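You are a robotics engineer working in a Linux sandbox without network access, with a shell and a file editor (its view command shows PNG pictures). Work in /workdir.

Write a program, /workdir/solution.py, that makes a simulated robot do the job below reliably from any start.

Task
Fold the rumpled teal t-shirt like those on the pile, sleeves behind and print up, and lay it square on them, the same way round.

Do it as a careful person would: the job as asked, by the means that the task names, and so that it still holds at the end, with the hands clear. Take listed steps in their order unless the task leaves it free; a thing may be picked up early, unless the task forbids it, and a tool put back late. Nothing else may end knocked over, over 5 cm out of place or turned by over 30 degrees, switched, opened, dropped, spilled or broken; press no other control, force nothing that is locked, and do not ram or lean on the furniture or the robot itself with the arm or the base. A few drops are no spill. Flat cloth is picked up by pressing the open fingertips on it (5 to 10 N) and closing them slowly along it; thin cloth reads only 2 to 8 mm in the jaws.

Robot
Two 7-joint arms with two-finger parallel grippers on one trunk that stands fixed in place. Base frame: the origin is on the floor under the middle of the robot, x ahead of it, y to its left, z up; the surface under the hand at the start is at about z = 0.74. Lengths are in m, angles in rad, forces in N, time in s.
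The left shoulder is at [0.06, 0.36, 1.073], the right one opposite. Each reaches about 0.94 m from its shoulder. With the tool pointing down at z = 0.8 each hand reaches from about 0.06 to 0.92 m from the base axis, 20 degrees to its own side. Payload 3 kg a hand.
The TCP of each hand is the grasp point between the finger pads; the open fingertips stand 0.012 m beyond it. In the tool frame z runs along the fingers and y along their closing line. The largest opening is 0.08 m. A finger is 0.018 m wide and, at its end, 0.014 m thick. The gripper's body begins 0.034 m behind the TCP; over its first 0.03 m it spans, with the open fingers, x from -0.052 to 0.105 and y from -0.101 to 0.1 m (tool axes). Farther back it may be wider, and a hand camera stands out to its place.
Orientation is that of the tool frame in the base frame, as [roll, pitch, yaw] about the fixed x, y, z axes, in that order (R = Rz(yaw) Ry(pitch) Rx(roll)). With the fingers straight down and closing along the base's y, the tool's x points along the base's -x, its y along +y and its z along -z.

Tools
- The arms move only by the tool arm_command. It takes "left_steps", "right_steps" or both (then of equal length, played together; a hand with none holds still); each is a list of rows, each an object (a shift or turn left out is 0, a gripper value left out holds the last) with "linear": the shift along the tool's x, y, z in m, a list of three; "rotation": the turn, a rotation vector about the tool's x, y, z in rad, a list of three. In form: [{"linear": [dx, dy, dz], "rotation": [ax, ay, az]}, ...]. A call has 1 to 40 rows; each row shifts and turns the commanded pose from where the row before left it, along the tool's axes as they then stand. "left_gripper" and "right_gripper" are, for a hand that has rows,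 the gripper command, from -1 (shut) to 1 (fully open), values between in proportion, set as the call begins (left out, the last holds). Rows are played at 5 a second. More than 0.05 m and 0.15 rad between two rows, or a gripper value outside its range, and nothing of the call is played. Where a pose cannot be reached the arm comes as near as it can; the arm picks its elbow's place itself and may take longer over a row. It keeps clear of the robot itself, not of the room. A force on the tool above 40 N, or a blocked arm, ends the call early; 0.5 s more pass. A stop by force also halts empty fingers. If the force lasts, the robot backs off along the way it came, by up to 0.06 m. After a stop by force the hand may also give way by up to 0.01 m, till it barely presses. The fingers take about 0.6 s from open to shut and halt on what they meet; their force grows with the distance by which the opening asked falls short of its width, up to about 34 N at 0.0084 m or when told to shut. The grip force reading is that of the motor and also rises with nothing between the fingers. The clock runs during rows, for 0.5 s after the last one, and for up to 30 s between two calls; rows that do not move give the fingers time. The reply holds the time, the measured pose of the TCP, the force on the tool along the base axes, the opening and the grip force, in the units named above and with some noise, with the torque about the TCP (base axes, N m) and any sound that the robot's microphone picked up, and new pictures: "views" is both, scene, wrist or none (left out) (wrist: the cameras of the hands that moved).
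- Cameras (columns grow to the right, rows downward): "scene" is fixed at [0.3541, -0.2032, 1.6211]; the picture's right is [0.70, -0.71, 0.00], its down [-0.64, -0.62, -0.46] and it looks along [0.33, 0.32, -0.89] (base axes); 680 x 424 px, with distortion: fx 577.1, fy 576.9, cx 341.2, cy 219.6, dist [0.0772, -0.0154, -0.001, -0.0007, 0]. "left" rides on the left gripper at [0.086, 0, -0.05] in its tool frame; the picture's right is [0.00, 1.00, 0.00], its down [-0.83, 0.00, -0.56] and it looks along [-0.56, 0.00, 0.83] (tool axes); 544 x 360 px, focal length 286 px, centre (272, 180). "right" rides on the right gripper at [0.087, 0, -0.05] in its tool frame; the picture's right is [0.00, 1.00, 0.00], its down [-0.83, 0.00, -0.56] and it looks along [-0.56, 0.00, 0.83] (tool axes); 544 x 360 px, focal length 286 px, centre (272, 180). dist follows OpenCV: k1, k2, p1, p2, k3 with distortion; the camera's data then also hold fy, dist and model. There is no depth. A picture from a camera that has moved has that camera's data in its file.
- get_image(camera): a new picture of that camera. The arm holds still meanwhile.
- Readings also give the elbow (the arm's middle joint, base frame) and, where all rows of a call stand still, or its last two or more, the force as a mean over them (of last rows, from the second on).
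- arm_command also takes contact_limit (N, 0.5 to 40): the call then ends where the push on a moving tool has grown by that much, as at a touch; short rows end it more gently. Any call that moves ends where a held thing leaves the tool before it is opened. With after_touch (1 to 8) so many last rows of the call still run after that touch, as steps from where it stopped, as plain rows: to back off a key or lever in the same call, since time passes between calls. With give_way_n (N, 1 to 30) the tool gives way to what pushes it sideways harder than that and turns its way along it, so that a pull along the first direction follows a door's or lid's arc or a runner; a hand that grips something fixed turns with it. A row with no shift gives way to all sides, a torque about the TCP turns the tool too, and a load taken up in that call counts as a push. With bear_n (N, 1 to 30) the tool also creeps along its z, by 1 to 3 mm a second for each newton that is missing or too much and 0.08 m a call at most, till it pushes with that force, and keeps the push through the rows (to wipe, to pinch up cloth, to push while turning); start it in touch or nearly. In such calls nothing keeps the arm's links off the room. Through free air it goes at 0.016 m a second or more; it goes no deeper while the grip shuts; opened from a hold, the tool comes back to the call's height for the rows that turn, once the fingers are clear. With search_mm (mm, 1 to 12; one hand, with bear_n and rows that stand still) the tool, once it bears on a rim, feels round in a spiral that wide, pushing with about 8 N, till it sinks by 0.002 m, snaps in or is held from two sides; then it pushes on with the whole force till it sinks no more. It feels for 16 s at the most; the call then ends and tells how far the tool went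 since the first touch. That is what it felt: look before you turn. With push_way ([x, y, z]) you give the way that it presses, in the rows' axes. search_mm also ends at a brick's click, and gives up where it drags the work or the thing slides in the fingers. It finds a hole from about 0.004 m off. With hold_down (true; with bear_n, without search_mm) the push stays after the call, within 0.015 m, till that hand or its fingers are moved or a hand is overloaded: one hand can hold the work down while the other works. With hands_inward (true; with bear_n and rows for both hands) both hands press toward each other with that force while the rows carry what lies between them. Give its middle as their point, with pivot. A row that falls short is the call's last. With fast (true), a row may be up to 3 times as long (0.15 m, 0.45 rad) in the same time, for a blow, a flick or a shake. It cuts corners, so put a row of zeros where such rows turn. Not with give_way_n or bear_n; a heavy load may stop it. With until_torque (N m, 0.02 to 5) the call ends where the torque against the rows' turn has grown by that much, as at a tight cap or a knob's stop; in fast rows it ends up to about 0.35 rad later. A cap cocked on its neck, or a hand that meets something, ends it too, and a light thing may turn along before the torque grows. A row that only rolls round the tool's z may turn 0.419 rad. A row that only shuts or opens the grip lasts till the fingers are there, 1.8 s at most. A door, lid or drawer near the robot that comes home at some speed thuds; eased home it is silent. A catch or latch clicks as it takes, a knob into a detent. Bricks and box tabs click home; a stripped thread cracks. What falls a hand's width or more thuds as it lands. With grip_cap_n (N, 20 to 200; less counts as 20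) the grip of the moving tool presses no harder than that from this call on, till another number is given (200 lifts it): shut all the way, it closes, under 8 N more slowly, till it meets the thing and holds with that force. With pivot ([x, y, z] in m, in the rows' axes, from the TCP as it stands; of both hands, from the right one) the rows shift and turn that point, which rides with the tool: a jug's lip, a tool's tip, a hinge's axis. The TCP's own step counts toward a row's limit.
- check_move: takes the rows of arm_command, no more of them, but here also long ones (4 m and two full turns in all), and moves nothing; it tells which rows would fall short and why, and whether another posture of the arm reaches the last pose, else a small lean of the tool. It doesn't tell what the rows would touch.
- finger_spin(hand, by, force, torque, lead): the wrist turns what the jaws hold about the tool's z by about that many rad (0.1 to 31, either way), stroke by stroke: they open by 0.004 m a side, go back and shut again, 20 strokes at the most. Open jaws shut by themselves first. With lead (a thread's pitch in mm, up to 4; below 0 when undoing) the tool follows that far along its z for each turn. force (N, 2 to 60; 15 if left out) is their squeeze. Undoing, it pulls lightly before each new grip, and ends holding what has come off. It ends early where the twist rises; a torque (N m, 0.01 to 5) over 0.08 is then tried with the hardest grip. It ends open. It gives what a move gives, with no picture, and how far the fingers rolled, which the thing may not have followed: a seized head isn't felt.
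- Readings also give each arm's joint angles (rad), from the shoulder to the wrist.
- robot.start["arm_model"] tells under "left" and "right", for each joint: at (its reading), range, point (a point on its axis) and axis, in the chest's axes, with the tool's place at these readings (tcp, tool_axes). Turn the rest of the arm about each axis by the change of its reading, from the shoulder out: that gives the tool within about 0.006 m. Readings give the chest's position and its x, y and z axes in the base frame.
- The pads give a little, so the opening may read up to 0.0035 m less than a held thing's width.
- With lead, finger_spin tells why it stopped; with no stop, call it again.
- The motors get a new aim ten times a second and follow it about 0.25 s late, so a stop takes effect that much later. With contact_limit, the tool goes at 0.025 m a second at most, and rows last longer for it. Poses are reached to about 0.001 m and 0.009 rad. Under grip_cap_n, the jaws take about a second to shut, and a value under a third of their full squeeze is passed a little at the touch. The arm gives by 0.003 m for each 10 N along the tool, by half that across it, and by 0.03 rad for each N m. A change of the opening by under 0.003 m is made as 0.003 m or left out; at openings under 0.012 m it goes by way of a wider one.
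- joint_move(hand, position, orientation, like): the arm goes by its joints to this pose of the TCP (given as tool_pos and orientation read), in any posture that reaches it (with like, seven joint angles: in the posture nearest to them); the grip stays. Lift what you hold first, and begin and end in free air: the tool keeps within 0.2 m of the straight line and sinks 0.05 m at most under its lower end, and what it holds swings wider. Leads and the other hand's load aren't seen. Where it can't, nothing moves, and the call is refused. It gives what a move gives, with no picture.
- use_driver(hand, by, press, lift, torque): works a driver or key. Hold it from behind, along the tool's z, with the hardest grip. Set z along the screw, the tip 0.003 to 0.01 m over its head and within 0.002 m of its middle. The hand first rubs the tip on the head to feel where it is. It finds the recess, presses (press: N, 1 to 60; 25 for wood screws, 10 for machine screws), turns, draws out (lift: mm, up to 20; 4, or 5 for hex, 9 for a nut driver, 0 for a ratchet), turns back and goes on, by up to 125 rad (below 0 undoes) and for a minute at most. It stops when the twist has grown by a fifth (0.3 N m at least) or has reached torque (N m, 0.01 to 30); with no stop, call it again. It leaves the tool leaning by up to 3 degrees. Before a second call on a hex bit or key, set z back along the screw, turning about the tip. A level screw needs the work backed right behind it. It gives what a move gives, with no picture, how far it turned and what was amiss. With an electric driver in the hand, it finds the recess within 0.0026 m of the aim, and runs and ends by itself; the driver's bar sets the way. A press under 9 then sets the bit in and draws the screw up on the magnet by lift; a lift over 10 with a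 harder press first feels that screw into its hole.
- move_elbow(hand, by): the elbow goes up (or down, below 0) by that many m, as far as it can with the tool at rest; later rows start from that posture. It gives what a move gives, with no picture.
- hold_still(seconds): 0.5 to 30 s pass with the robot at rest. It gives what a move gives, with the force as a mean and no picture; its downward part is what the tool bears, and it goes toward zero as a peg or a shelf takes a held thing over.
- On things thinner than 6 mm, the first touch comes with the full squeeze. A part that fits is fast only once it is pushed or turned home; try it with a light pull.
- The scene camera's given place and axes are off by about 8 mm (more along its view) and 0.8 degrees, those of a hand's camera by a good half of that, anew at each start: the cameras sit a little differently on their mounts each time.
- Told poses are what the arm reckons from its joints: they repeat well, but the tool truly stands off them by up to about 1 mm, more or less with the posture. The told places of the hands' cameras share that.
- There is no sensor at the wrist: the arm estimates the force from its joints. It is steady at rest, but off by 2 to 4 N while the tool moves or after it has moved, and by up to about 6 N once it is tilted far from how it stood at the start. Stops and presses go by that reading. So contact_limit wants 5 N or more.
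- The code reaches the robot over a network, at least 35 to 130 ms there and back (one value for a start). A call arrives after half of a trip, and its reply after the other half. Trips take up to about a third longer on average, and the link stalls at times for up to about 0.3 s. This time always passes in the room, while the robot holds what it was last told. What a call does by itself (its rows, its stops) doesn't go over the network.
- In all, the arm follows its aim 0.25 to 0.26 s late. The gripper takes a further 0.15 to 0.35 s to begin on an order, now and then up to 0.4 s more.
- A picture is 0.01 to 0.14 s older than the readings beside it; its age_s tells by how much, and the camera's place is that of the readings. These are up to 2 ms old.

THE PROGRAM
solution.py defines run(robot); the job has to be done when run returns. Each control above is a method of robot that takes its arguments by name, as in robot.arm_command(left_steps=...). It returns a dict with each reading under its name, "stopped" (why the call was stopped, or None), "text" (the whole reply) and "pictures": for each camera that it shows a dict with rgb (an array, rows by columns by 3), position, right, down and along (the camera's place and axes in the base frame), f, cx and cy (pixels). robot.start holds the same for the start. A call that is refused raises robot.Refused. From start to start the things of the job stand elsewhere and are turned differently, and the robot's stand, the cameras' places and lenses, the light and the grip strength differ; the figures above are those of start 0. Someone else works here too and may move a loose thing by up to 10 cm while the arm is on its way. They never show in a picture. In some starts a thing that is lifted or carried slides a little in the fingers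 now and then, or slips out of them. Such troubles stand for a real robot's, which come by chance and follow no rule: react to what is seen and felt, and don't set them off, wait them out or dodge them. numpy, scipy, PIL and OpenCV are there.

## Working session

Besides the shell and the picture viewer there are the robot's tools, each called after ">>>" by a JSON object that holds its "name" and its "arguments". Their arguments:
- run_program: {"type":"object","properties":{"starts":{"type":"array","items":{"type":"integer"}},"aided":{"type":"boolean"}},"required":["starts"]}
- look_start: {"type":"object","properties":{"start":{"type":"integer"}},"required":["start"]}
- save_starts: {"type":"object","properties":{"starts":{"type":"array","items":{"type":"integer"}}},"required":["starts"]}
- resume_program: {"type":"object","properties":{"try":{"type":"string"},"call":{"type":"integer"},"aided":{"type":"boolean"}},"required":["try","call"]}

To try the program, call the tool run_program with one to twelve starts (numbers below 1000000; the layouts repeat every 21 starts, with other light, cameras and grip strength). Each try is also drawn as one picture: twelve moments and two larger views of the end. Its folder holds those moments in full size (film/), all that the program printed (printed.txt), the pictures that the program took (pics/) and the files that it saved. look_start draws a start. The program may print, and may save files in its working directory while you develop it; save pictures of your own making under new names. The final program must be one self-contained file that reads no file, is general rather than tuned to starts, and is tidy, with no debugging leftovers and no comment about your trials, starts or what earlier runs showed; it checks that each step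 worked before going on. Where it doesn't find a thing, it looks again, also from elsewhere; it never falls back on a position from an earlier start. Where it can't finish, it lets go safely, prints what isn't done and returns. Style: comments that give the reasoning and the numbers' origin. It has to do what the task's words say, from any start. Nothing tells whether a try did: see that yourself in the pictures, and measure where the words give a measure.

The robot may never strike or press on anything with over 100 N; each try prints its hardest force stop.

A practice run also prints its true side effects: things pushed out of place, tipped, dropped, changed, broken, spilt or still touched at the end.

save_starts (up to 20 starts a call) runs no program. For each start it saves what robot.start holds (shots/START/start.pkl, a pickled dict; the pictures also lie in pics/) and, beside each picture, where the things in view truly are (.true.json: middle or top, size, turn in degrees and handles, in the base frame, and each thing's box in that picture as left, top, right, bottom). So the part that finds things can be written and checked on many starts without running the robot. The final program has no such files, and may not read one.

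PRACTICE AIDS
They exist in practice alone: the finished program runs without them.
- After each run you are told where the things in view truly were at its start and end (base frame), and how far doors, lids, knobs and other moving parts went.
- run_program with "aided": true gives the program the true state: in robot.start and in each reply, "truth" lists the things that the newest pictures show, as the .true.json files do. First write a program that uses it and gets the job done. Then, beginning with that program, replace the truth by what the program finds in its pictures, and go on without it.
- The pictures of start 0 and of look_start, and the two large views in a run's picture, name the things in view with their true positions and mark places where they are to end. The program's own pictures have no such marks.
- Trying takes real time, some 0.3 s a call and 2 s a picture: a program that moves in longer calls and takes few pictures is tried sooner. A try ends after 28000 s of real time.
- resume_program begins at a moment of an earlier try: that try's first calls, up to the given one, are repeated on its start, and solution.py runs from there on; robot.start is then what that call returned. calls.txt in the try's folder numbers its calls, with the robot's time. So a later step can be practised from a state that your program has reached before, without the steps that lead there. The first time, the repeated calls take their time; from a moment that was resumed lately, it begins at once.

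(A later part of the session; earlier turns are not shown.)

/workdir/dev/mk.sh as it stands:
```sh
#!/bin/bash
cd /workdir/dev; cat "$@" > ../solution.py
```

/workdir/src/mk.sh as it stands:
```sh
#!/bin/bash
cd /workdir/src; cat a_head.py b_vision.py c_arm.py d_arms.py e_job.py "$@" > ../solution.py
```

```bash
cd /workdir; cat src/e_job.py
```

```text
# ---------------------------------------------------------------- the job

WIDTH = 0.18                 # of the folded shirt, like the pile's
FOLD_LINE = WIDTH / 2        # from the shirt's middle line
LOW = TABLE + 0.024          # height of a hand that lets go of cloth just above the table
INWARDS = {hand: -SIDE[hand] * np.pi / 2 for hand in HANDS}


def tip(points, direction):
    """Where to pinch the corner of the cloth that stands out farthest in a direction."""
    reach = points @ direction
    end = points[reach > reach.max() - 0.004]
    end = end[np.linalg.norm(end - end.mean(0), axis=1).argmin()]
    near = points[np.linalg.norm(points - end, axis=1) < 0.04]
    return end + 0.014 * unit(near.mean(0) - end)


def by_hand(a, b):
    """Give the point farther to the left to the left hand."""
    return dict(zip(HANDS, sorted((a, b), key=lambda p: -p[1])))


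class Job:
    def __init__(self, robot):
        self.arms = Arms(robot)
        self.edge = None     # x of the table's near edge
        self.bench = None    # middle of the line along which the shirt's near side is laid
        self.tries = 0

    # -- looking

    def viewpoint(self, hand, target, distance, headings=(0, -0.4, -0.8, -1.2)):
        """The reachable pose that looks most nearly straight down on a target."""
        poses = np.array([camera_pose(at(target, TABLE), heading * SIDE[hand], lean, distance)
                          for heading in headings for lean in (-0.45, -0.3, -0.15, 0, 0.15)])
        return poses[np.maximum(overreach(hand, poses), -0.005).argmin()]

    def survey(self):
        """Find the pile and the table's edge, and learn how the cameras sit."""
        arms = self.arms
        for x, y in ((0.46, 0.27), (0.55, 0.2), (0.42, 0.45)):
            arms.move([{hand: np.array([x, y * SIDE[hand], 1.28, 0, -0.35, 0]) for hand in HANDS}], jaws=0.08)
            pictures = [arms.picture(hand) for hand in HANDS]
            piles = [pile for picture in pictures[::-1] for pile in find_folded(picture, PILE_TOP - 0.005)]
            if piles:
                break
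        else:
            raise Setback("no pile of folded shirts is in sight")
        arms.pile = piles[0]
        for hand in HANDS[::-1]:
            self.calibrate(hand)
        left = remounted(pictures[0], arms.mount_error["left"])
        # The floor is less than half as bright as the table.
        red = np.median(redraw(left, TABLE)[:, np.abs(MAP[0, :, 1] - y) < 0.2, 0], axis=1)
        xs = MAP[:, 0, 0]
        self.edge = xs[(xs < 0.62) & (red < 0.5 * np.median(red[np.abs(xs - 0.7) < 0.1]))].max()
        self.choose_bench()

    def calibrate(self, hand):
        """Find a camera's error on its mount from the pile's print, seen in six different ways.

        Uncorrected it puts things up to 2 cm off, more than a pinch at an edge allows."""
        arms = self.arms
        mark = at(arms.pile.world((-PRINT_BELOW, 0)), PILE_TOP - 0.005)
        outwards = angle(mark - shoulder(hand))
        arms.move([{OTHER[hand]: parked(OTHER[hand])}])
        pictures, pixels = [], []
        for turn, right, down, wish in ((-0.9, 0.55, -0.3, 0.35), (-0.5, -0.55, 0.05, 0.5), (0, 0, 0.3, 0.6),
                                        (0.7, -0.55, -0.3, 0.3), (1.5, 0.55, 0.05, 0.55), (2.6, 0, -0.35, 0.45)):
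            ways = sorted(itertools.product(np.arange(0.25, 0.7, 0.05), (-0.45, -0.2, 0, 0.2, 0.4)),
                          key=lambda w: abs(w[0] - wish) + 0.1 * abs(w[1]))
            poses = np.array([camera_pose(mark, outwards - SIDE[hand] * turn, lean, distance,
                                          (right * SIDE[hand], down)) for distance, lean in ways])
            free = ((overreach(hand, poses) < -0.005) & (poses[:, 2] > 0.93) & (poses[:, 0] > 0.36)
                    & (arm_gaps(*[poses if h == hand else parked(h)[None] for h in HANDS]).ravel() > 0.1))
            if not free.any():
                continue
            arms.move([{hand: poses[free.argmax()]}])
            picture = arms.raw_picture(hand)
            marks = [m for m in print_marks(redraw(picture, mark[2])) if np.linalg.norm(m - mark[:2]) < 0.05]
            if marks:
                pictures.append(picture)
                pixels.append(project(picture, at(marks[0], mark[2])))

        def misfit(x):
            seen = [project(remounted(p, x[:6]), mark + x[6:]) - pixel for p, pixel in zip(pictures, pixels)]
            # Pixels are good to 0.5; the mounts to 4 mm and 0.4 degrees along each axis.
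            return np.r_[np.ravel(seen) / 0.5, x / np.repeat([0.004, 0.007, 0.05], 3)]

        fit = least_squares(misfit, np.zeros(9), loss="soft_l1", f_scale=2, x_scale=0.005)
        arms.mount_error[hand] = fit.x[:6]
        note("cal", hand, len(pixels), fit.fun.round(1), (mark + fit.x[6:]).round(4))

    def choose_bench(self):
        """Work along the table's near edge, as nearly in front of the robot as the pile allows."""
        pile_left = self.arms.pile.world(FOLDED)[:, 1].max()
        y = max(0.06, pile_left + LENGTH / 2 + 0.09)
        # Tool down, a hand works well no nearer than 0.33 m to its shoulder.
        room = np.sqrt(max(0.33 ** 2 - (y + LENGTH / 2 - shoulder("left")[1]) ** 2, 0))
        self.bench = np.array([max(self.edge + 0.035, shoulder("left")[0] + room), y])

    def shirt_in(self, picture, z=TABLE + 0.003):
        """Masks of the shirt and of its print, without the pile."""
        cloth, ink = cloth_and_print(redraw(picture, z))
        eye = picture["position"]
        for level in (z, PILE_TOP):
            cloth &= self.arms.pile.beyond(eye[:2] + (MAP - eye[:2]) * (eye[2] - level) / (eye[2] - z),
                                           PILE_SIZE) > 0.016
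        found = regions(ndimage.binary_opening(cloth, iterations=2), 0.004)
        if not found:
            raise Setback("the shirt is not in sight")
        return found[0], found[0] & ink

    def look(self, target=None, z=TABLE + 0.003, name=""):
        """With the hands clear, look at the pile again and at the shirt."""
        arms = self.arms
        target = self.bench + [0.16, 0] if target is None else target
        views = {"left": self.viewpoint("left", target, 0.54),
                 "right": self.viewpoint("right", arms.pile.origin - [0, 0.1], 0.42)}
        if arm_gaps(views["left"][None], views["right"][None]) < 0.06:
            views["right"] = parked("right")
        arms.move([views], jaws=0.08)
        for pile in find_folded(arms.picture("right"), PILE_TOP - 0.005):
            if np.linalg.norm(pile.origin - arms.pile.origin) < 0.13:
                arms.pile = pile
                break
        return self.shirt_in(arms.picture("left"), z)

    # -- spreading the shirt out

    def pinch_heap(self, mask):
        """Pinch the slimmest corner of the heap that a hand can reach. Returns that hand."""
        points, choices = MAP[mask], []
        for a in np.arange(0, 2 * np.pi, np.pi / 12):
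            point = tip(points, way(a))
            bulk = np.mean(np.linalg.norm(points - point, axis=1) < 0.04) * len(points) * CELL ** 2
            if point[0] < self.edge + 0.015 or self.arms.pile.beyond(point, PILE_SIZE) < 0.05:
                continue
            for hand in HANDS:
                if self.arms.choose({hand: (at(point, TABLE), a)}, 0.8, True)[1] == 0:
                    choices.append((bulk + 0.0005 * (hand == "right"), hand, point, a))
                    break
        if not choices:
            raise Setback("no corner of the shirt can be reached")
        choices.sort(key=lambda c: c[0])
        _, hand, point, a = choices[3 * self.tries % len(choices)]  # another one for each new try
        self.tries += 1
        self.arms.move([{OTHER[hand]: parked(OTHER[hand])}])
        self.arms.pinch({hand: (point, a)}, swing=0.8, clear=0.1)
        return hand

    def pinch_lowest(self, holder):
        """Let the shirt hang from one hand, trail it out, and pinch its far end with the other."""
        arms, free, side = self.arms, OTHER[holder], SIDE[holder]
        spot = np.array([max(self.bench[0] + 0.1, self.edge + 0.13), self.bench[1] - 0.05])
        # It hangs 0.55 m long at most; the hand ends far enough off to drag its end straight.
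        top = at(spot - [0, 0.1 * side], TABLE + 0.56)
        while arms.choose({holder: (top, INWARDS[holder] / 2)})[1] > 0:
            top[1] += 0.02 * side
        path = [arms.place(holder) + [0, 0, 0.18], top, at(top + [0, 0.47 * side, 0], TABLE + 0.2)]
        stages = [arms.choose({holder: (point, INWARDS[holder] / 2)})[0] for point in path]
        stages[0][free] = parked(free)
        arms.move(stages)
        arms.move([{free: self.viewpoint(free, [top[0] + 0.02, top[1] - 0.03 * side], 0.38)}], jaws=0.08)
        points = MAP[self.shirt_in(arms.picture(free))[0]]
        arms.pinch({free: (tip(points, [0, -side]), INWARDS[free] * 0.8)})
        return free

    def lay(self, span, drop, x):
        """Stretch the held shirt to span, let it hang by drop, and drag it flat towards the robot."""
        arms = self.arms

        def pair(ahead, height, apart):
            return {hand: np.array([ahead, self.bench[1] + SIDE[hand] * apart / 2, height]) for hand in HANDS}

        # Its lower end touches down 8 cm too far out, so that the last stretch smooths it.
        far = x + drop + 0.08
        while arms.choose({h: (p, arms.pose(h)[3]) for h, p in pair(far, TABLE + drop, span).items()})[1] > 0:
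            far -= 0.01
        apart = min(span - 0.02, np.linalg.norm(arms.place("left") - arms.place("right")))
        rise = max(arms.place(hand)[2] for hand in HANDS)
        lifted = {hand: at(arms.place(hand), max(rise, TABLE + 0.12)) for hand in HANDS}
        arms.move(arms.through([lifted, pair(far - 0.03, TABLE + drop + 0.05, apart)]))
        arms.move([{hand: arms.shifted(hand, [0, SIDE[hand] * (span - apart) / 2, 0]) for hand in HANDS}],
                  step=0.005, contact_limit=8)
        span = np.linalg.norm(arms.place("left") - arms.place("right"))
        note("span", apart, span, arms.reading["left_wrist_force"], arms.reading["right_wrist_force"])
        arms.move(arms.through([pair(far, TABLE + drop + 0.02, span), pair(far - 0.08, TABLE + drop - 0.06, span),
                                pair(x + 0.08, TABLE + 0.07, span), pair(x, LOW, span)]))
        arms.release(HANDS)

    def lay_diagonal(self):
        self.lay(0.495, 0.33, self.bench[0] + 0.01)

    def shake_out(self, mask):
        """From any heap, get hold of a hem corner and the opposite shoulder, and lay it down.

        Whatever is held, the end that hangs lowest is a corner; the end that hangs lowest from
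        that corner lies diagonally opposite."""
        first = self.pinch_heap(mask)
        second = self.pinch_lowest(first)
        self.arms.release([first], opening=0.08, rise=0.05)
        self.pinch_lowest(second)
        self.lay_diagonal()

    def retake_diagonal(self, mask):
        """Laid by its shoulder, the sleeve stands out beside it: lay it again by the sleeve's tip."""
        points = MAP[mask]
        heights = {side: np.ptp(points[side * points[:, 1] > (side * points[:, 1]).max() - 0.07, 0])
                   for side in (1, -1)}
        side = max(heights, key=heights.get)  # the hem corner is the pointed end
        grips = by_hand(tip(points, way(side * 0.95)), tip(points, way(-side * 1.7)))
        self.arms.pinch({hand: (grips[hand], INWARDS[hand] * 0.8) for hand in HANDS})
        self.lay_diagonal()

    def turn_over(self, mask, yoke, flank):
        """Lift the flat side at both ends of its fold line and lay the shirt down turned over.

        The sleeve and flank outside that line come to lie on top, and the other side falls open."""
        if flank:
            hem = flank.world((0.016, FOLD_LINE))
        else:
            points = MAP[mask]
            points = points[np.linalg.norm(points - yoke.world((0, HALF_WIDTH)), axis=1) < 0.09]
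            hem = tip(points, unit(yoke.aside - 1.2 * yoke.along))
        grips = by_hand(hem, yoke.world((0.403, FOLD_LINE)))
        line = angle(grips["left"] - grips["right"]) - np.pi / 2
        self.arms.pinch({hand: (grips[hand], line + INWARDS[hand]) for hand in HANDS}, swing=0.4 * (not flank))
        self.lay(0.395, FOLD_LINE + SLEEVE_TIP[1], self.bench[0])

    def near_fold(self, mask, yoke, flank):
        """The shirt's frame, and how far off its middle line the folded side is at hem and shoulder."""
        shirt = Frame(flank.origin, angle(yoke.world((LENGTH, 0)) - flank.origin), yoke.mirror)
        along, aside = shirt.local(rim(mask)).T
        edge = (aside < 0) & (along > 0.03) & (along < 0.39)
        line = np.polyfit(along[edge], aside[edge], 1)
        return shirt, np.polyval(line, [0, 0.42]), np.abs(np.polyval(line, along[edge]) - aside[edge]).max()

    def spread(self):
        """Get the shirt flat on its print, with its near side folded in."""
        last = None
        for _ in range(6):
            mask, ink = self.look(name="spread")
            (yoke, yoke_gaps), (flank, flank_gaps) = find_side(mask)
            off = np.linalg.norm(flank.world((0, HALF_WIDTH)) - yoke.world((0, HALF_WIDTH)))
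            note("fit", np.abs(yoke_gaps).max(), np.abs(flank_gaps).max(), off, ink.sum() * CELL ** 2)
            if np.abs(yoke_gaps).max() > 0.012:
                if last == "shaken":
                    self.retake_diagonal(mask)
                    last = "retaken"
                else:
                    self.shake_out(mask)
                    last = "shaken"
                continue
            if np.abs(flank_gaps).max() > 0.012 or off > 0.05:
                flank = None
            elif last == "turned" and ink.sum() * CELL ** 2 < 0.0003:
                shirt, ends, bulge = self.near_fold(mask, yoke, flank)
                note("near", ends, bulge)
                if np.abs(ends + FOLD_LINE).max() < 0.02 and bulge < 0.015:
                    return yoke, flank, shirt, ends
            self.turn_over(mask, yoke, flank)
            last = "turned"
        raise Setback("the shirt would not lie flat")

    # -- folding

    def fold(self, line, normal, height, arch=0.7):
        """Carry what the hands hold over a line in an arch, to its mirror image."""
        arms = self.arms
        held = {hand: arms.place(hand) for hand in arms.holding}
        out = {hand: (p[:2] - line) @ normal for hand, p in held.items()}
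        stages = [{hand: at(p[:2] - normal * out[hand] * (1 - np.cos(a)),
                            p[2] + (height - p[2]) * a / np.pi + arch * abs(out[hand]) * np.sin(a))
                   for hand, p in held.items()} for a in np.linspace(0, np.pi, 6)[1:]]
        arms.move(arms.through(stages), step=0.03)

    def fold_far_side(self, yoke, flank, shirt, ends):
        hem, top = shirt.world([(0, ends[0] + WIDTH), (0.42, ends[1] + WIDTH)])
        grips = by_hand(flank.world((0.016, HALF_WIDTH - 0.014)), yoke.world(SLEEVE_TIP - (0.008, 0.02)))
        line = angle(grips["left"] - grips["right"]) - np.pi / 2
        self.arms.pinch({hand: (grips[hand], line + INWARDS[hand]) for hand in HANDS}, swing=0.8)
        self.fold(hem, across(unit(top - hem)), LOW + 0.004)
        self.arms.release(HANDS)

    def measure(self, mask, towards):
        """The frame and size of the rectangle round a mask, with its first axis about towards."""
        outline = rim(mask)
        headings = angle(towards) + np.arange(-0.5, 0.5, 0.01)
        heading = min(headings, key=lambda a: np.ptp(Frame((0, 0), a).local(outline), axis=0).prod())
        local = Frame((0, 0), heading).local(outline)
        middle = Frame((0, 0), heading).world((local.min(0) + local.max(0)) / 2)
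        size = np.ptp(local, axis=0)
        return Frame(middle, heading), size, mask.sum() * CELL ** 2 / size.prod()

    def put_down(self):
        """After a setback, lay whatever is still held in the middle of the bench and let go."""
        arms = self.arms
        for hand in sorted(arms.holding, key=lambda h: arms.place(h)[2]):
            if len(arms.holding) == 1 and arms.place(hand)[2] > TABLE + 0.08:
                spot = self.bench + [0.2, 0]
                arms.move([{OTHER[hand]: parked(OTHER[hand])}])
                arms.move(arms.through([{hand: at(spot, max(arms.place(hand)[2], TABLE + 0.4))},
                                        {hand: at(spot + [0, 0.1 * SIDE[hand]], TABLE + 0.1)}]))
            arms.release([hand], opening=0.06, rise=0.04)
        arms.set_jaws(HANDS, 0.06)
        arms.move([{hand: arms.shifted(hand, [0, 0, max(0, 0.92 - arms.place(hand)[2])]) for hand in HANDS}])
```

```bash
cd /workdir; cat src/z_dev.py src/x1.py; cat mk.sh seq.py crop.py fake.py; ls; ls runs | head -100
```

```text
import pickle,time,os,sys,traceback
np.set_printoptions(precision=3,suppress=True,linewidth=220)
def note(*a):
    with open('log.txt','a') as f: print(*[round(float(x),4) if isinstance(x,(float,np.floating)) else x for x in a],file=f)
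class Tap:
    def __init__(s,r): s.r=r;s.start=r.start;s.n=0;s.Refused=r.Refused;s.truth=None;s.t=0
    def arm_command(s,**k):
        t=time.time();L=s.r.arm_command(**k);s.n+=1;s.t=L['time_s']
        who=[f.name for f in traceback.extract_stack() if f.name not in('arm_command','command','move','run','<module>')][-2:]
        note(s.n,'t=%.1f'%L['time_s'],'/'.join(who),*[x for h in HANDS if h+'_steps' in k for x in (h[0].upper(),np.array(L[h+'_tool_pos']),'w%.1f'%(1000*L[h+'_width']),'g%.0f'%L[h+'_finger_force'],'fz%.0f'%L[h+'_wrist_force'][2])],(L['stopped'] or '')[:110],'r%.0f'%(time.time()-t))
        return L
    def get_image(s,**k):
        L=s.r.get_image(**k);s.n+=1;s.truth=L.get('truth');return L
_pic=Arms.picture
def picture(s,hand):
    p=_pic(s,hand);st=[f.name for f in traceback.extract_stack()]
    name=[n for n in st if n not in('look','picture','<listcomp>')][-1]
    c=s.job.bench+[0.16,0] if s.job.bench is not None else (0.6,0.1)
    if hand=='right' and 'look' in st: c=s.pile.origin
    s.file='%03d_%s_%s.pkl'%(s.robot.n,name,hand[0]);s.D={'pic':p,'truth':s.robot.truth,'centre':c,'marks':[],'pile':s.pile and (s.pile.origin,s.pile.heading)}
    pickle.dump(s.D,open(s.file,'wb'));return p
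Arms.picture=picture
_pinch=Arms.pinch
def pinch(s,wishes,*a,**k):
    if hasattr(s,'D'): s.D['marks']+=[w[0] for w in wishes.values()];pickle.dump(s.D,open(s.file,'wb'))
    try: return _pinch(s,wishes,*a,**k)
    finally: note('   pose',*[s.pose(h)[3:] for h in wishes])
Arms.pinch=pinch
def begin(robot):
    job=Job(Tap(robot));job.arms.job=job;note(os.getcwd());return job
def half(job,toward,mode):
    arms=job.arms
    mask,ink=job.look()
    F,size,fill=job.measure(mask,toward);note('strip',size,fill,ink.sum())
    L=size[0];s=1 if mode==0 else -1
    inset=0.035 if s==1 else 0.016
    if mode<2:
        G=[F.world((s*(L/2-inset),v*(size[1]/2-0.022))) for v in (1,-1)]
        opts=[dict(zip(HANDS,g)) for g in (G,G[::-1])]
        tgt=lambda p:p-2*F.along*(F.local(p)[0])
        W=min(opts,key=lambda g:sum(arms.choose({h:(at(f(p),TABLE),F.heading+np.pi/2) for h,p in g.items()},0.8,True)[1] for f in (lambda p:p,tgt))+0.002*s*(g['left']-g['right'])@F.aside)
        W={h:(p,F.heading+np.pi/2) for h,p in W.items()}
        P=arms.choose({h:(at(p,TABLE),a) for h,(p,a) in W.items()},0.8,True)[0]
        arms.move([{h:P[h]+[0,0.14*SIDE[h],0.14,0,0,0] for h in HANDS}])
        arms.pinch(W,swing=0.8)
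    else:
        p=F.world((s*(L/2-inset),0));h='left' if p[1]>job.bench[1] else 'right'
        arms.move([{OTHER[h]:parked(OTHER[h])}])
        arms.pinch({h:(p,F.heading+np.pi/2)},swing=0.2)
    job.fold(F.world((-0.008,0)),F.along,LOW+0.012,arch=0.8 if mode!=3 else 0.4)
    arms.release(list(arms.holding))
    arms.move([{h:arms.shifted(h,[0,0.12*SIDE[h],0.05]) for h in HANDS}])
    mask,ink=job.look(z=TABLE+0.012)
    F,size,fill=job.measure(mask,toward);note('packet',size,fill,ink.sum())
def run(robot):
    job=begin(robot);c=[t for t in robot.start['truth'] if t['name']=='teal t-shirt'][0]['centre']
    v={665:0,576:1,543:2,517:3,570:4,679:5,685:6,644:7,582:8,584:9,622:10,660:11}[int(round(c[0]*1000))]
    try:
        job.survey();note('edge',job.edge,'bench',job.bench)
        for i in range(3):
            try:
                S=job.spread();break
            except Setback as e:
                note('SETBACK',e);job.put_down()
                if job.arms.robot.t>200: return
        job.fold_far_side(*S)
        half(job,S[2].along,v%4)
    except Exception:
        note(traceback.format_exc())
import sys,glob,os,pickle
os.chdir('/workdir')
for f in 'a_head b_vision'.split(): exec(open('src/%s.py'%f).read())
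# seq.py runno scale glob [starts]: one row per start of the overview pictures
no,sc,pat=sys.argv[1],float(sys.argv[2]),sys.argv[3];only=sys.argv[4:]
rows=[]
for d in sorted(glob.glob('runs/%s_*'%no),key=lambda s:int(s.split('start')[1].split('_')[0])):
    if only and d.split('start')[1] not in only: continue
    row=[]
    for f in sorted(sum([glob.glob(d+'/'+p+'.pkl') for p in pat.split(',')],[])):
        D=pickle.load(open(f,'rb'));c=D['centre'];r=CELL/sc;n=int(0.23/r);m=int(0.3/r)
        X,Y=np.meshgrid(c[0]-0.02-r*np.arange(-n,n),c[1]-r*np.arange(-m,m),indexing='ij')
        uv=project(D['pic'],np.stack([X,Y,np.full_like(X,0.744)],-1)).astype('f4')
        im=cv2.remap(D['pic']['rgb'],uv[...,0],uv[...,1],cv2.INTER_LINEAR)[...,::-1]
        im=np.ascontiguousarray((255*(im/255.)**0.65).astype('u1'))
        px=lambda q:(int(m+(c[1]-q[1])/r),int(n+(c[0]-0.02-q[0])/r))
        for t in D.get('truth') or []:
            if t['name']=='teal t-shirt':
                for i,q in enumerate(t['own_corners']+[t['neck']]): cv2.circle(im,px(q),2,[(0,0,255),(0,128,255),(255,0,255),(255,0,0),(255,255,255)][i],-1)
        for q in D['marks']: cv2.drawMarker(im,px(q),(0,255,255),cv2.MARKER_CROSS,7)
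        cv2.putText(im,d[14:]+'/'+os.path.basename(f)[:7],(3,12),0,0.4,(0,0,0),1);row.append(im)
    if row: rows.append(row)
per=max(1,1980//rows[0][0].shape[1]);Z=np.zeros_like(rows[0][0])
if max(map(len,rows))*2<=per: rows=[sum([r+[Z]*(max(map(len,rows))-len(r)) for r in rows],[])];per-=per%1
rows=[r[i:i+per] for r in rows for i in range(0,len(r),per)];n=max(map(len,rows))
cv2.imwrite('m.png',np.vstack([np.hstack(r+[Z]*(n-len(r))) for r in rows]))
import sys,glob,os
os.chdir('/workdir');sys.path.insert(0,'dev')
exec(open('dev/base.py').read());exec(open('dev/vis.py').read())
# crop.py cols half scale files... : ortho crops around the shirt
cols=int(sys.argv[1]);hw=float(sys.argv[2]);sc=float(sys.argv[3]);ims=[]
for pat in sys.argv[4:]:
  for f in sorted(glob.glob('runs/'+pat+'.pkl'),key=lambda s:(int(s.split('start')[1].split('/')[0].split('_')[0]),s)):
    D=pickle.load(open(f,'rb'));T=[t for t in D.get('truth') or [] if t['name']=='teal t-shirt']
    c=D.get('centre',T[0]['centre'] if T else (0.6,0.1));r=RES/sc;n=int(hw/r)
    X,Y=np.meshgrid(c[0]-r*np.arange(-n,n),c[1]-r*np.arange(-n,n),indexing='ij')
    uv=project(D['pic'],np.stack([X,Y,np.full_like(X,D.get('z',0.745))],-1)).astype('f4')
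    im=cv2.remap(D['pic']['rgb'],uv[...,0],uv[...,1],cv2.INTER_LINEAR)[...,::-1]
    im=np.ascontiguousarray((255*(im/255.)**0.65).astype('u1'))
    for t in T:
        for i,q in enumerate(t['own_corners']+[t['neck']]):
            cv2.circle(im,(int(n+(c[1]-q[1])/r),int(n+(c[0]-q[0])/r)),2,[(0,0,255),(0,128,255),(255,0,255),(255,0,0),(255,255,255)][i],-1)
    for q in D.get('marks',[]):
        cv2.drawMarker(im,(int(n+(c[1]-q[1])/r),int(n+(c[0]-q[0])/r)),(0,255,255),cv2.MARKER_CROSS,7)
    cv2.putText(im,f[14:-4],(5,15),0,0.45,(0,255,255),1);ims.append(im)
while len(ims)%cols: ims.append(np.zeros_like(ims[0]))
cv2.imwrite('m.png',np.vstack([np.hstack(ims[i:i+cols]) for i in range(0,len(ims),cols)]))
"""dry run: kinematic fake robot, pictures re-rendered from a flat map"""
import sys,os,pickle,glob,time
os.makedirs('/tmp/fk',exist_ok=True);os.chdir('/tmp/fk');os.system('rm -f *')
exec(open('/workdir/solution.py').read())
class Fake:
    class Refused(Exception): pass
    def __init__(s,st,seq):
        s.start=pickle.load(open('/workdir/shots/%d/start.pkl'%st,'rb'));s.L=dict(s.start);s.seq=seq;s.k=0
        s.base=[pickle.load(open('/workdir/runs/006_start%d/%s.pkl'%(st,n),'rb')) for n in ('sr','sl')]
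        s.start['truth']=s.base[0]['truth']+s.base[1]['truth']
    def arm_command(s,**k):
        L=s.L=dict(s.L);L['stopped']=None
        for h in HANDS:
            p=np.array(L[h+'_tool_pos']);R=Rotation.from_euler('xyz',L[h+'_orientation'])
            assert len(k.get(h+'_steps',[]))<=40
            for r in k.get(h+'_steps',[]):
                assert np.linalg.norm(r['linear'])<=0.05 and np.linalg.norm(r.get('rotation',[0]))<=0.15
                p=p+R.apply(r['linear']);R=R*Rotation.from_rotvec(r.get('rotation',[0,0,0]))
            L[h+'_tool_pos']=p;L[h+'_orientation']=R.as_euler('xyz')
            if h+'_gripper' in k: L[h+'_width']=max(0.003,(k[h+'_gripper']+1)*0.04)
        L['time_s']+=0.5+0.2*max(len(k.get(h+'_steps',[])) for h in HANDS);return L
    def get_image(s,camera):
        R=Rotation.from_euler('xyz',s.L[camera+'_orientation']);p=dict(position=np.array(s.L[camera+'_tool_pos'])+R.apply([0.086,0,-0.05]),right=R.apply([0,1,0]),down=R.apply(unit([-0.83,0,-0.56])),along=R.apply(unit([-0.56,0,0.83])),f=286,cx=272,cy=180)
        v,u=np.mgrid[:360,:544];d=p['along']+((u-272)/286)[...,None]*p['right']+((v-180)/286)[...,None]*p['down']
        P=p['position']+d*((0.777-p['position'][2])/np.minimum(d[...,2],-1e-3))[...,None]
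        ims=[cv2.remap(b['pic']['rgb'],*np.moveaxis(project(b['pic'],P).astype('f4'),-1,0),1) for b in s.base]
        p['rgb']=np.where(ims[0].any(-1,keepdims=True)&(P[...,1:2]<0.15),ims[0],ims[1]);return {'pictures':{camera:p}}
run(Fake(int(sys.argv[1]),[]));os.system('cut -c1-200 log.txt|head -%s'%sys.argv[2])
crop.py
dev
fake.py
last.sh
m.png
m_o.png
m_scene.png
mont.py
pics
runs
seq.py
shots
show.py
solution.py
src
start0
tools.py
002_start1
003_start0
004_start0
005_start10
005_start12
005_start2
006_start0
006_start1
006_start13
006_start14
006_start16
006_start2
006_start3
006_start4
006_start5
006_start6
006_start7
006_start8
007_start10
007_start12
007_start17
007_start18
007_start2
007_start6
008_start12
009_start10
009_start12
009_start17
009_start18
009_start2
009_start6
010_start0
010_start1
010_start10
010_start11
010_start12
010_start17
010_start18
010_start2
010_start3
010_start6
010_start7
010_start9
011_start0
011_start1
011_start10
011_start11
011_start12
011_start17
011_start18
011_start2
011_start3
011_start6
011_start7
011_start9cat: mk.sh: No such file or directory
```

```bash
cd /workdir; ls src; cat src/mk.sh; python3 seq.py 011 0.8 '*spread_l,*half_l' 0 3 2 17
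```

```text
a_head.py
b_vision.py
c_arm.py
d_arms.py
e_job.py
mk.sh
x1.py
z_dev.py
#!/bin/bash
cd /workdir/src; cat a_head.py b_vision.py c_arm.py d_arms.py e_job.py "$@" > ../solution.py
```

View /workdir/m.png

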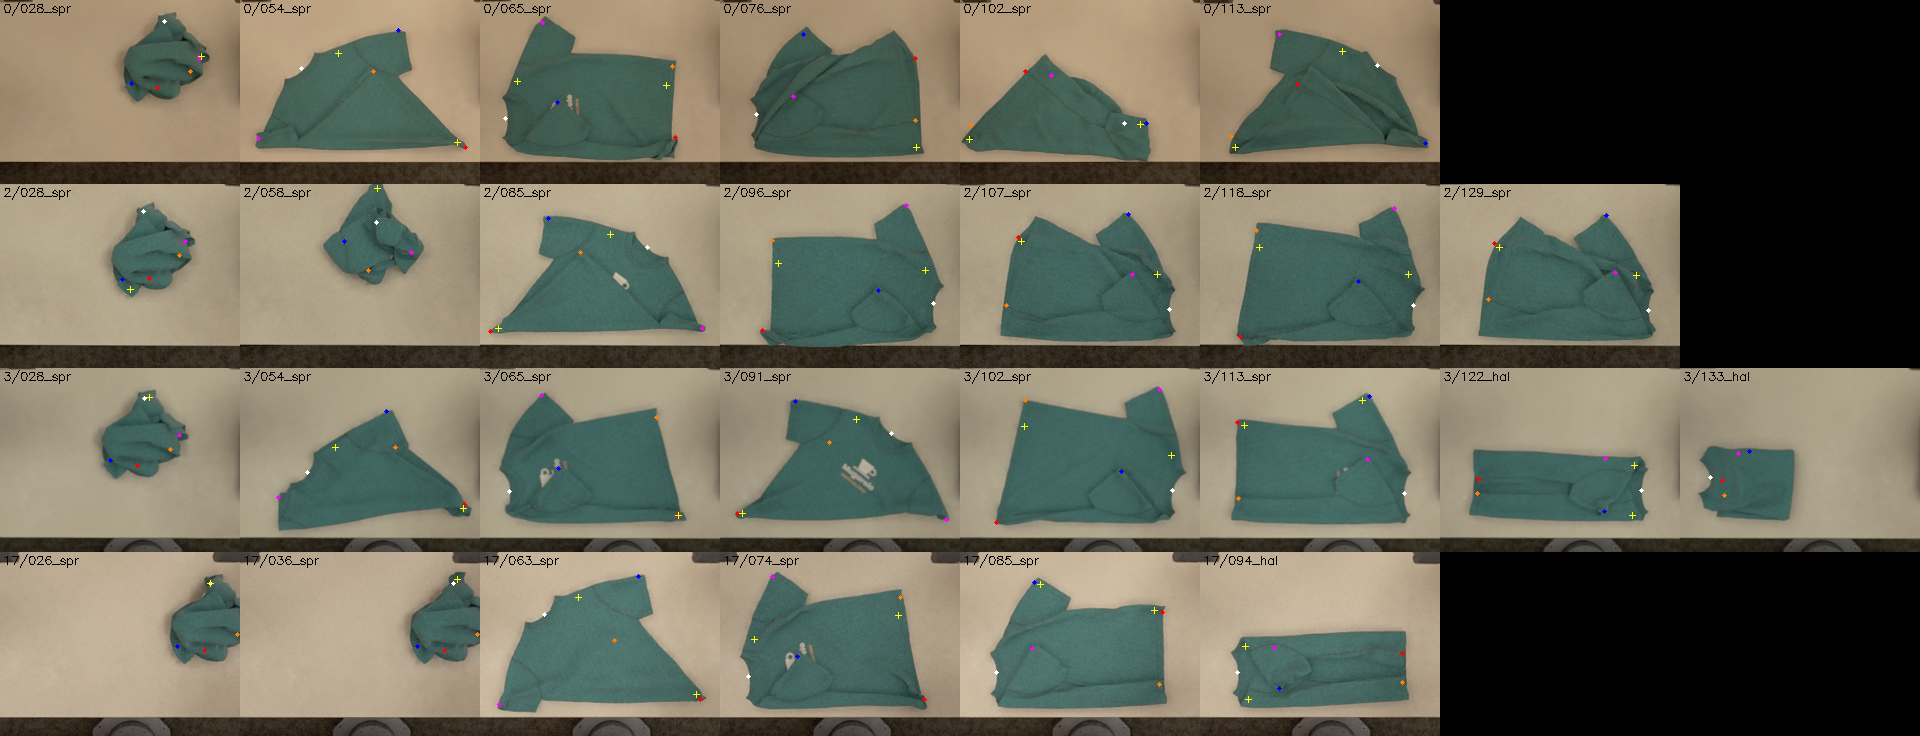

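```bash
cd /workdir; python3 seq.py 011 0.8 '*spread_l,*half_l' 1 6 7 9 10 11 12 18
```

```text
(no output)
```

View /workdir/m.png

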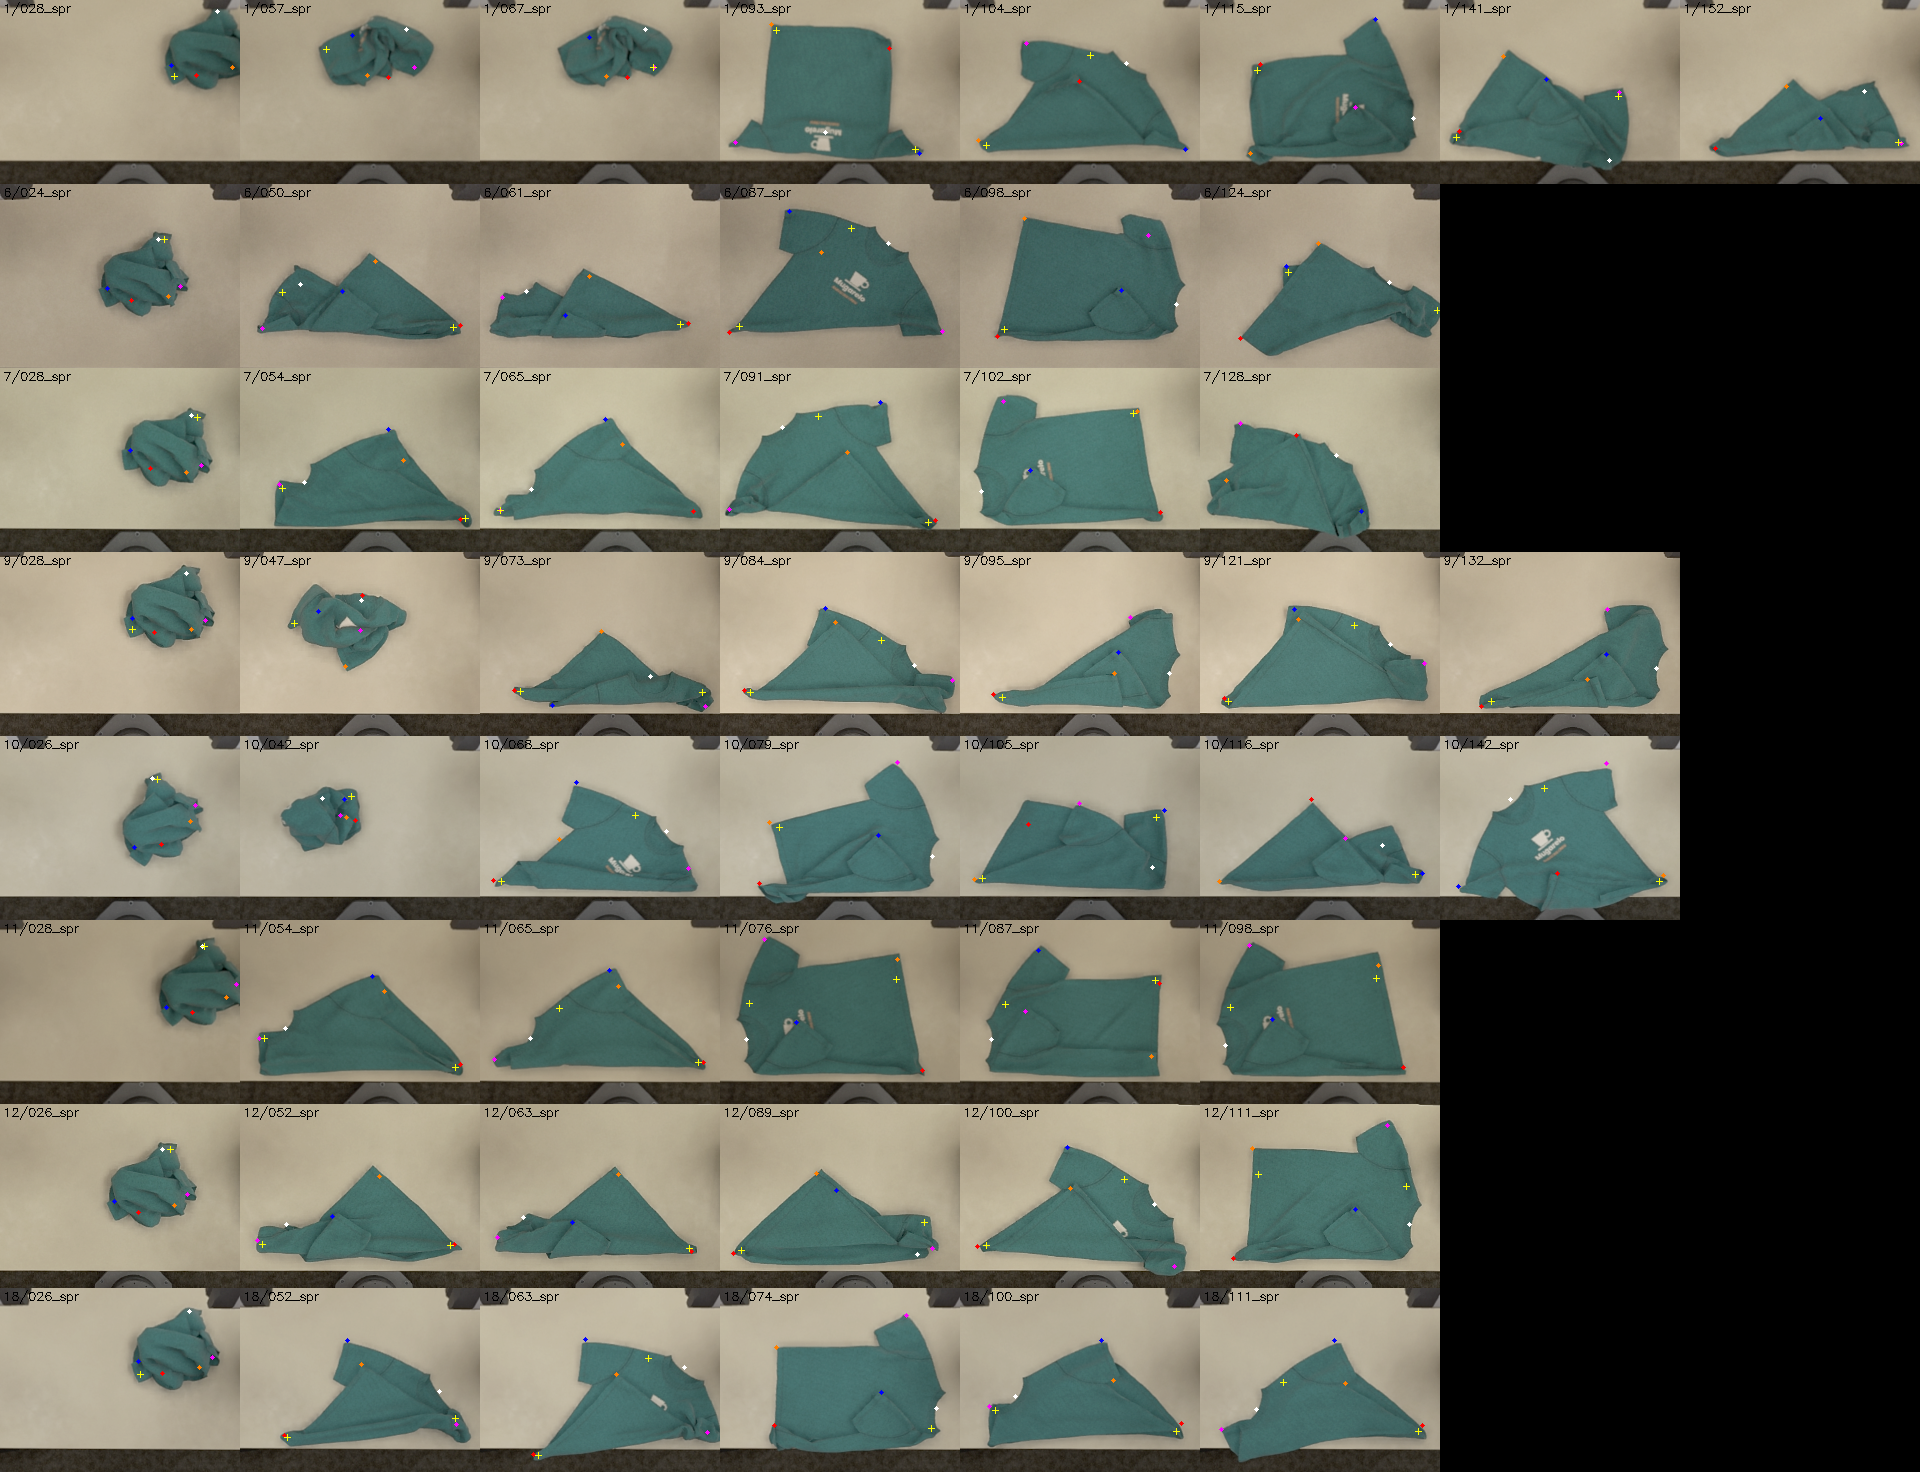

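```bash
cd /workdir; python3 crop.py 3 0.3 2.1 '011_start0/065*_l' '011_start0/076*_l' '011_start2/107*_l' '011_start2/118*_l' '011_start12/052*_l' '011_start6/050*_l'; grep -h "fit\|near\|span" runs/011_start2/log.txt runs/011_start11/log.txt; tail -32 runs/011_start17/log.txt | cut -c1-220
```

```text
fit 0.086 0.0887 0.2657 0.0
span 0.394 0.4927 [0.4, -3.7, -1.2] [-1.0, 1.7, -2.5]
fit 0.0792 0.0606 0.3241 0.0
span 0.4673 0.4921 [1.3, -1.5, 1.3] [-1.3, 2.7, -0.8]
fit 0.004 0.0812 0.0154 0.0009
span 0.3667 0.3939 [-0.6, -2.5, 0.7] [1.3, 4.4, -0.3]
fit 0.0105 0.0036 0.0224 0.0
near [-0.123 -0.074] 0.0162
span 0.3671 0.3943 [-0.1, -1.7, -0.8] [-0.3, 1.6, -0.8]
fit 0.0082 0.0323 0.0844 0.0
span 0.3493 0.3928 [1.0, -0.1, 1.8] [-0.4, 2.1, -3.2]
fit 0.0082 0.0048 0.0062 0.0
near [-0.152 -0.064] 0.0077
span 0.375 0.3944 [1.3, -0.6, 1.4] [1.9, 3.2, -2.2]
fit 0.0081 0.0403 0.0527 0.0
span 0.3473 0.3907 [0.2, -2.5, 0.0] [0.2, 2.5, -1.8]
fit 0.0681 0.0462 0.2454 0.0
span 0.4213 0.4942 [-2.4, -1.1, -0.3] [0.5, 1.4, 1.3]
fit 0.0226 0.0431 0.0728 0.0
span 0.475 0.4935 [-1.7, -0.8, -1.6] [0.7, 1.9, 1.3]
fit 0.0093 0.043 0.046 0.0
span 0.3726 0.3927 [-0.5, -1.5, -1.5] [-0.6, 1.5, 0.1]
fit 0.0091 0.0031 0.0182 0.0016
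span 0.3729 0.3957 [-3.0, -1.0, -2.9] [0.8, 1.2, 2.0]
fit 0.0083 0.0081 0.0551 0.0
span 0.375 0.3937 [-1.3, -1.7, -2.4] [-0.4, 2.4, 0.7]
fit 0.0107 0.0028 0.0296 0.0015
span 0.3748 0.3943 [-1.7, -0.8, -2.1] [0.2, 2.6, 0.8]
82 t=202.7 lay/release L [0.379 0.255 0.835] w29.8 g0 fz0 R [ 0.379 -0.137  0.835] w30.4 g0 fz-1  r9
83 t=206.5 spread/look L [0.519 0.06  1.192] w80.0 g0 fz-1 R [ 0.588 -0.529  1.074] w80.0 g0 fz-1  r4
fit 0.0067 0.006 0.0414 0.0
near [-0.095 -0.084] 0.0034
86 t=211.9 pinch/pinch L [0.671 0.159 0.755] w29.6 g0 fz4 R [ 0.602 -0.125  0.755] w30.4 g1 fz3  r10
87 t=214.2 pinch/set_jaws L [0.671 0.159 0.755] w13.0 g1 fz4 R [ 0.602 -0.125  0.755] w11.0 g1 fz3  r19
88 t=220.0 pinch/set_jaws L [0.671 0.16  0.755] w2.8 g13 fz4 R [ 0.601 -0.126  0.755] w3.2 g5 fz5  r40
   pose [-1.802  0.003 -0.001] [ 1.351 -0.001  0.004]
89 t=224.0 fold_far_side/fold L [0.415 0.153 0.77 ] w2.8 g12 fz-0 R [ 0.494 -0.128  0.768] w3.0 g4 fz-2  r32
90 t=225.4 release/set_jaws L [0.415 0.154 0.769] w29.8 g0 fz-1 R [ 0.494 -0.128  0.768] w30.0 g0 fz-2  r12
91 t=226.4 fold_far_side/release L [0.415 0.154 0.839] w29.8 g0 fz0 R [ 0.494 -0.128  0.838] w30.0 g0 fz-2  r8
92 t=230.2 half/look L [0.517 0.06  1.192] w80.0 g0 fz-2 R [ 0.585 -0.53   1.074] w79.6 g0 fz-2  r4
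strip [0.435 0.178] 0.9478 0
95 t=235.9 _run_code/half L [0.518 0.385 0.896] w80.0 g0 fz-1 R [0.38  0.098 0.894] w79.6 g0 fz0  r4
96 t=238.4 pinch/pinch L [0.519 0.247 0.759] w30.0 g0 fz12 R [0.379 0.241 0.758] w30.4 g0 fz6  r10
97 t=244.2 pinch/set_jaws L [0.519 0.246 0.759] w13.2 g1 fz11 R [0.379 0.241 0.758] w11.4 g2 fz6  r59
98 t=250.0 pinch/set_jaws L [0.519 0.245 0.76 ] w0.0 g26 fz10 R [0.379 0.242 0.758] w4.0 g11 fz6  r84
   pose [ 0.047 -0.498 -0.03 ] [0.052 0.203 0.016]
Traceback (most recent call last):
  File "solution.py", line 853, in run
    half(job,S[2].along,v%4)
    ~~~~^^^^^^^^^^^^^^^^^^^^
  File "solution.py", line 831, in half
    arms.pinch(W,swing=0.8)
    ~~~~~~~~~~^^^^^^^^^^^^^
  File "solution.py", line 812, in pinch
    try: return _pinch(s,wishes,*a,**k)
                ~~~~~~^^^^^^^^^^^^^^^^^
  File "solution.py", line 440, in pinch
    raise Setback("the fingers missed the cloth")
<run_path>.Setback: the fingers missed the cloth
```

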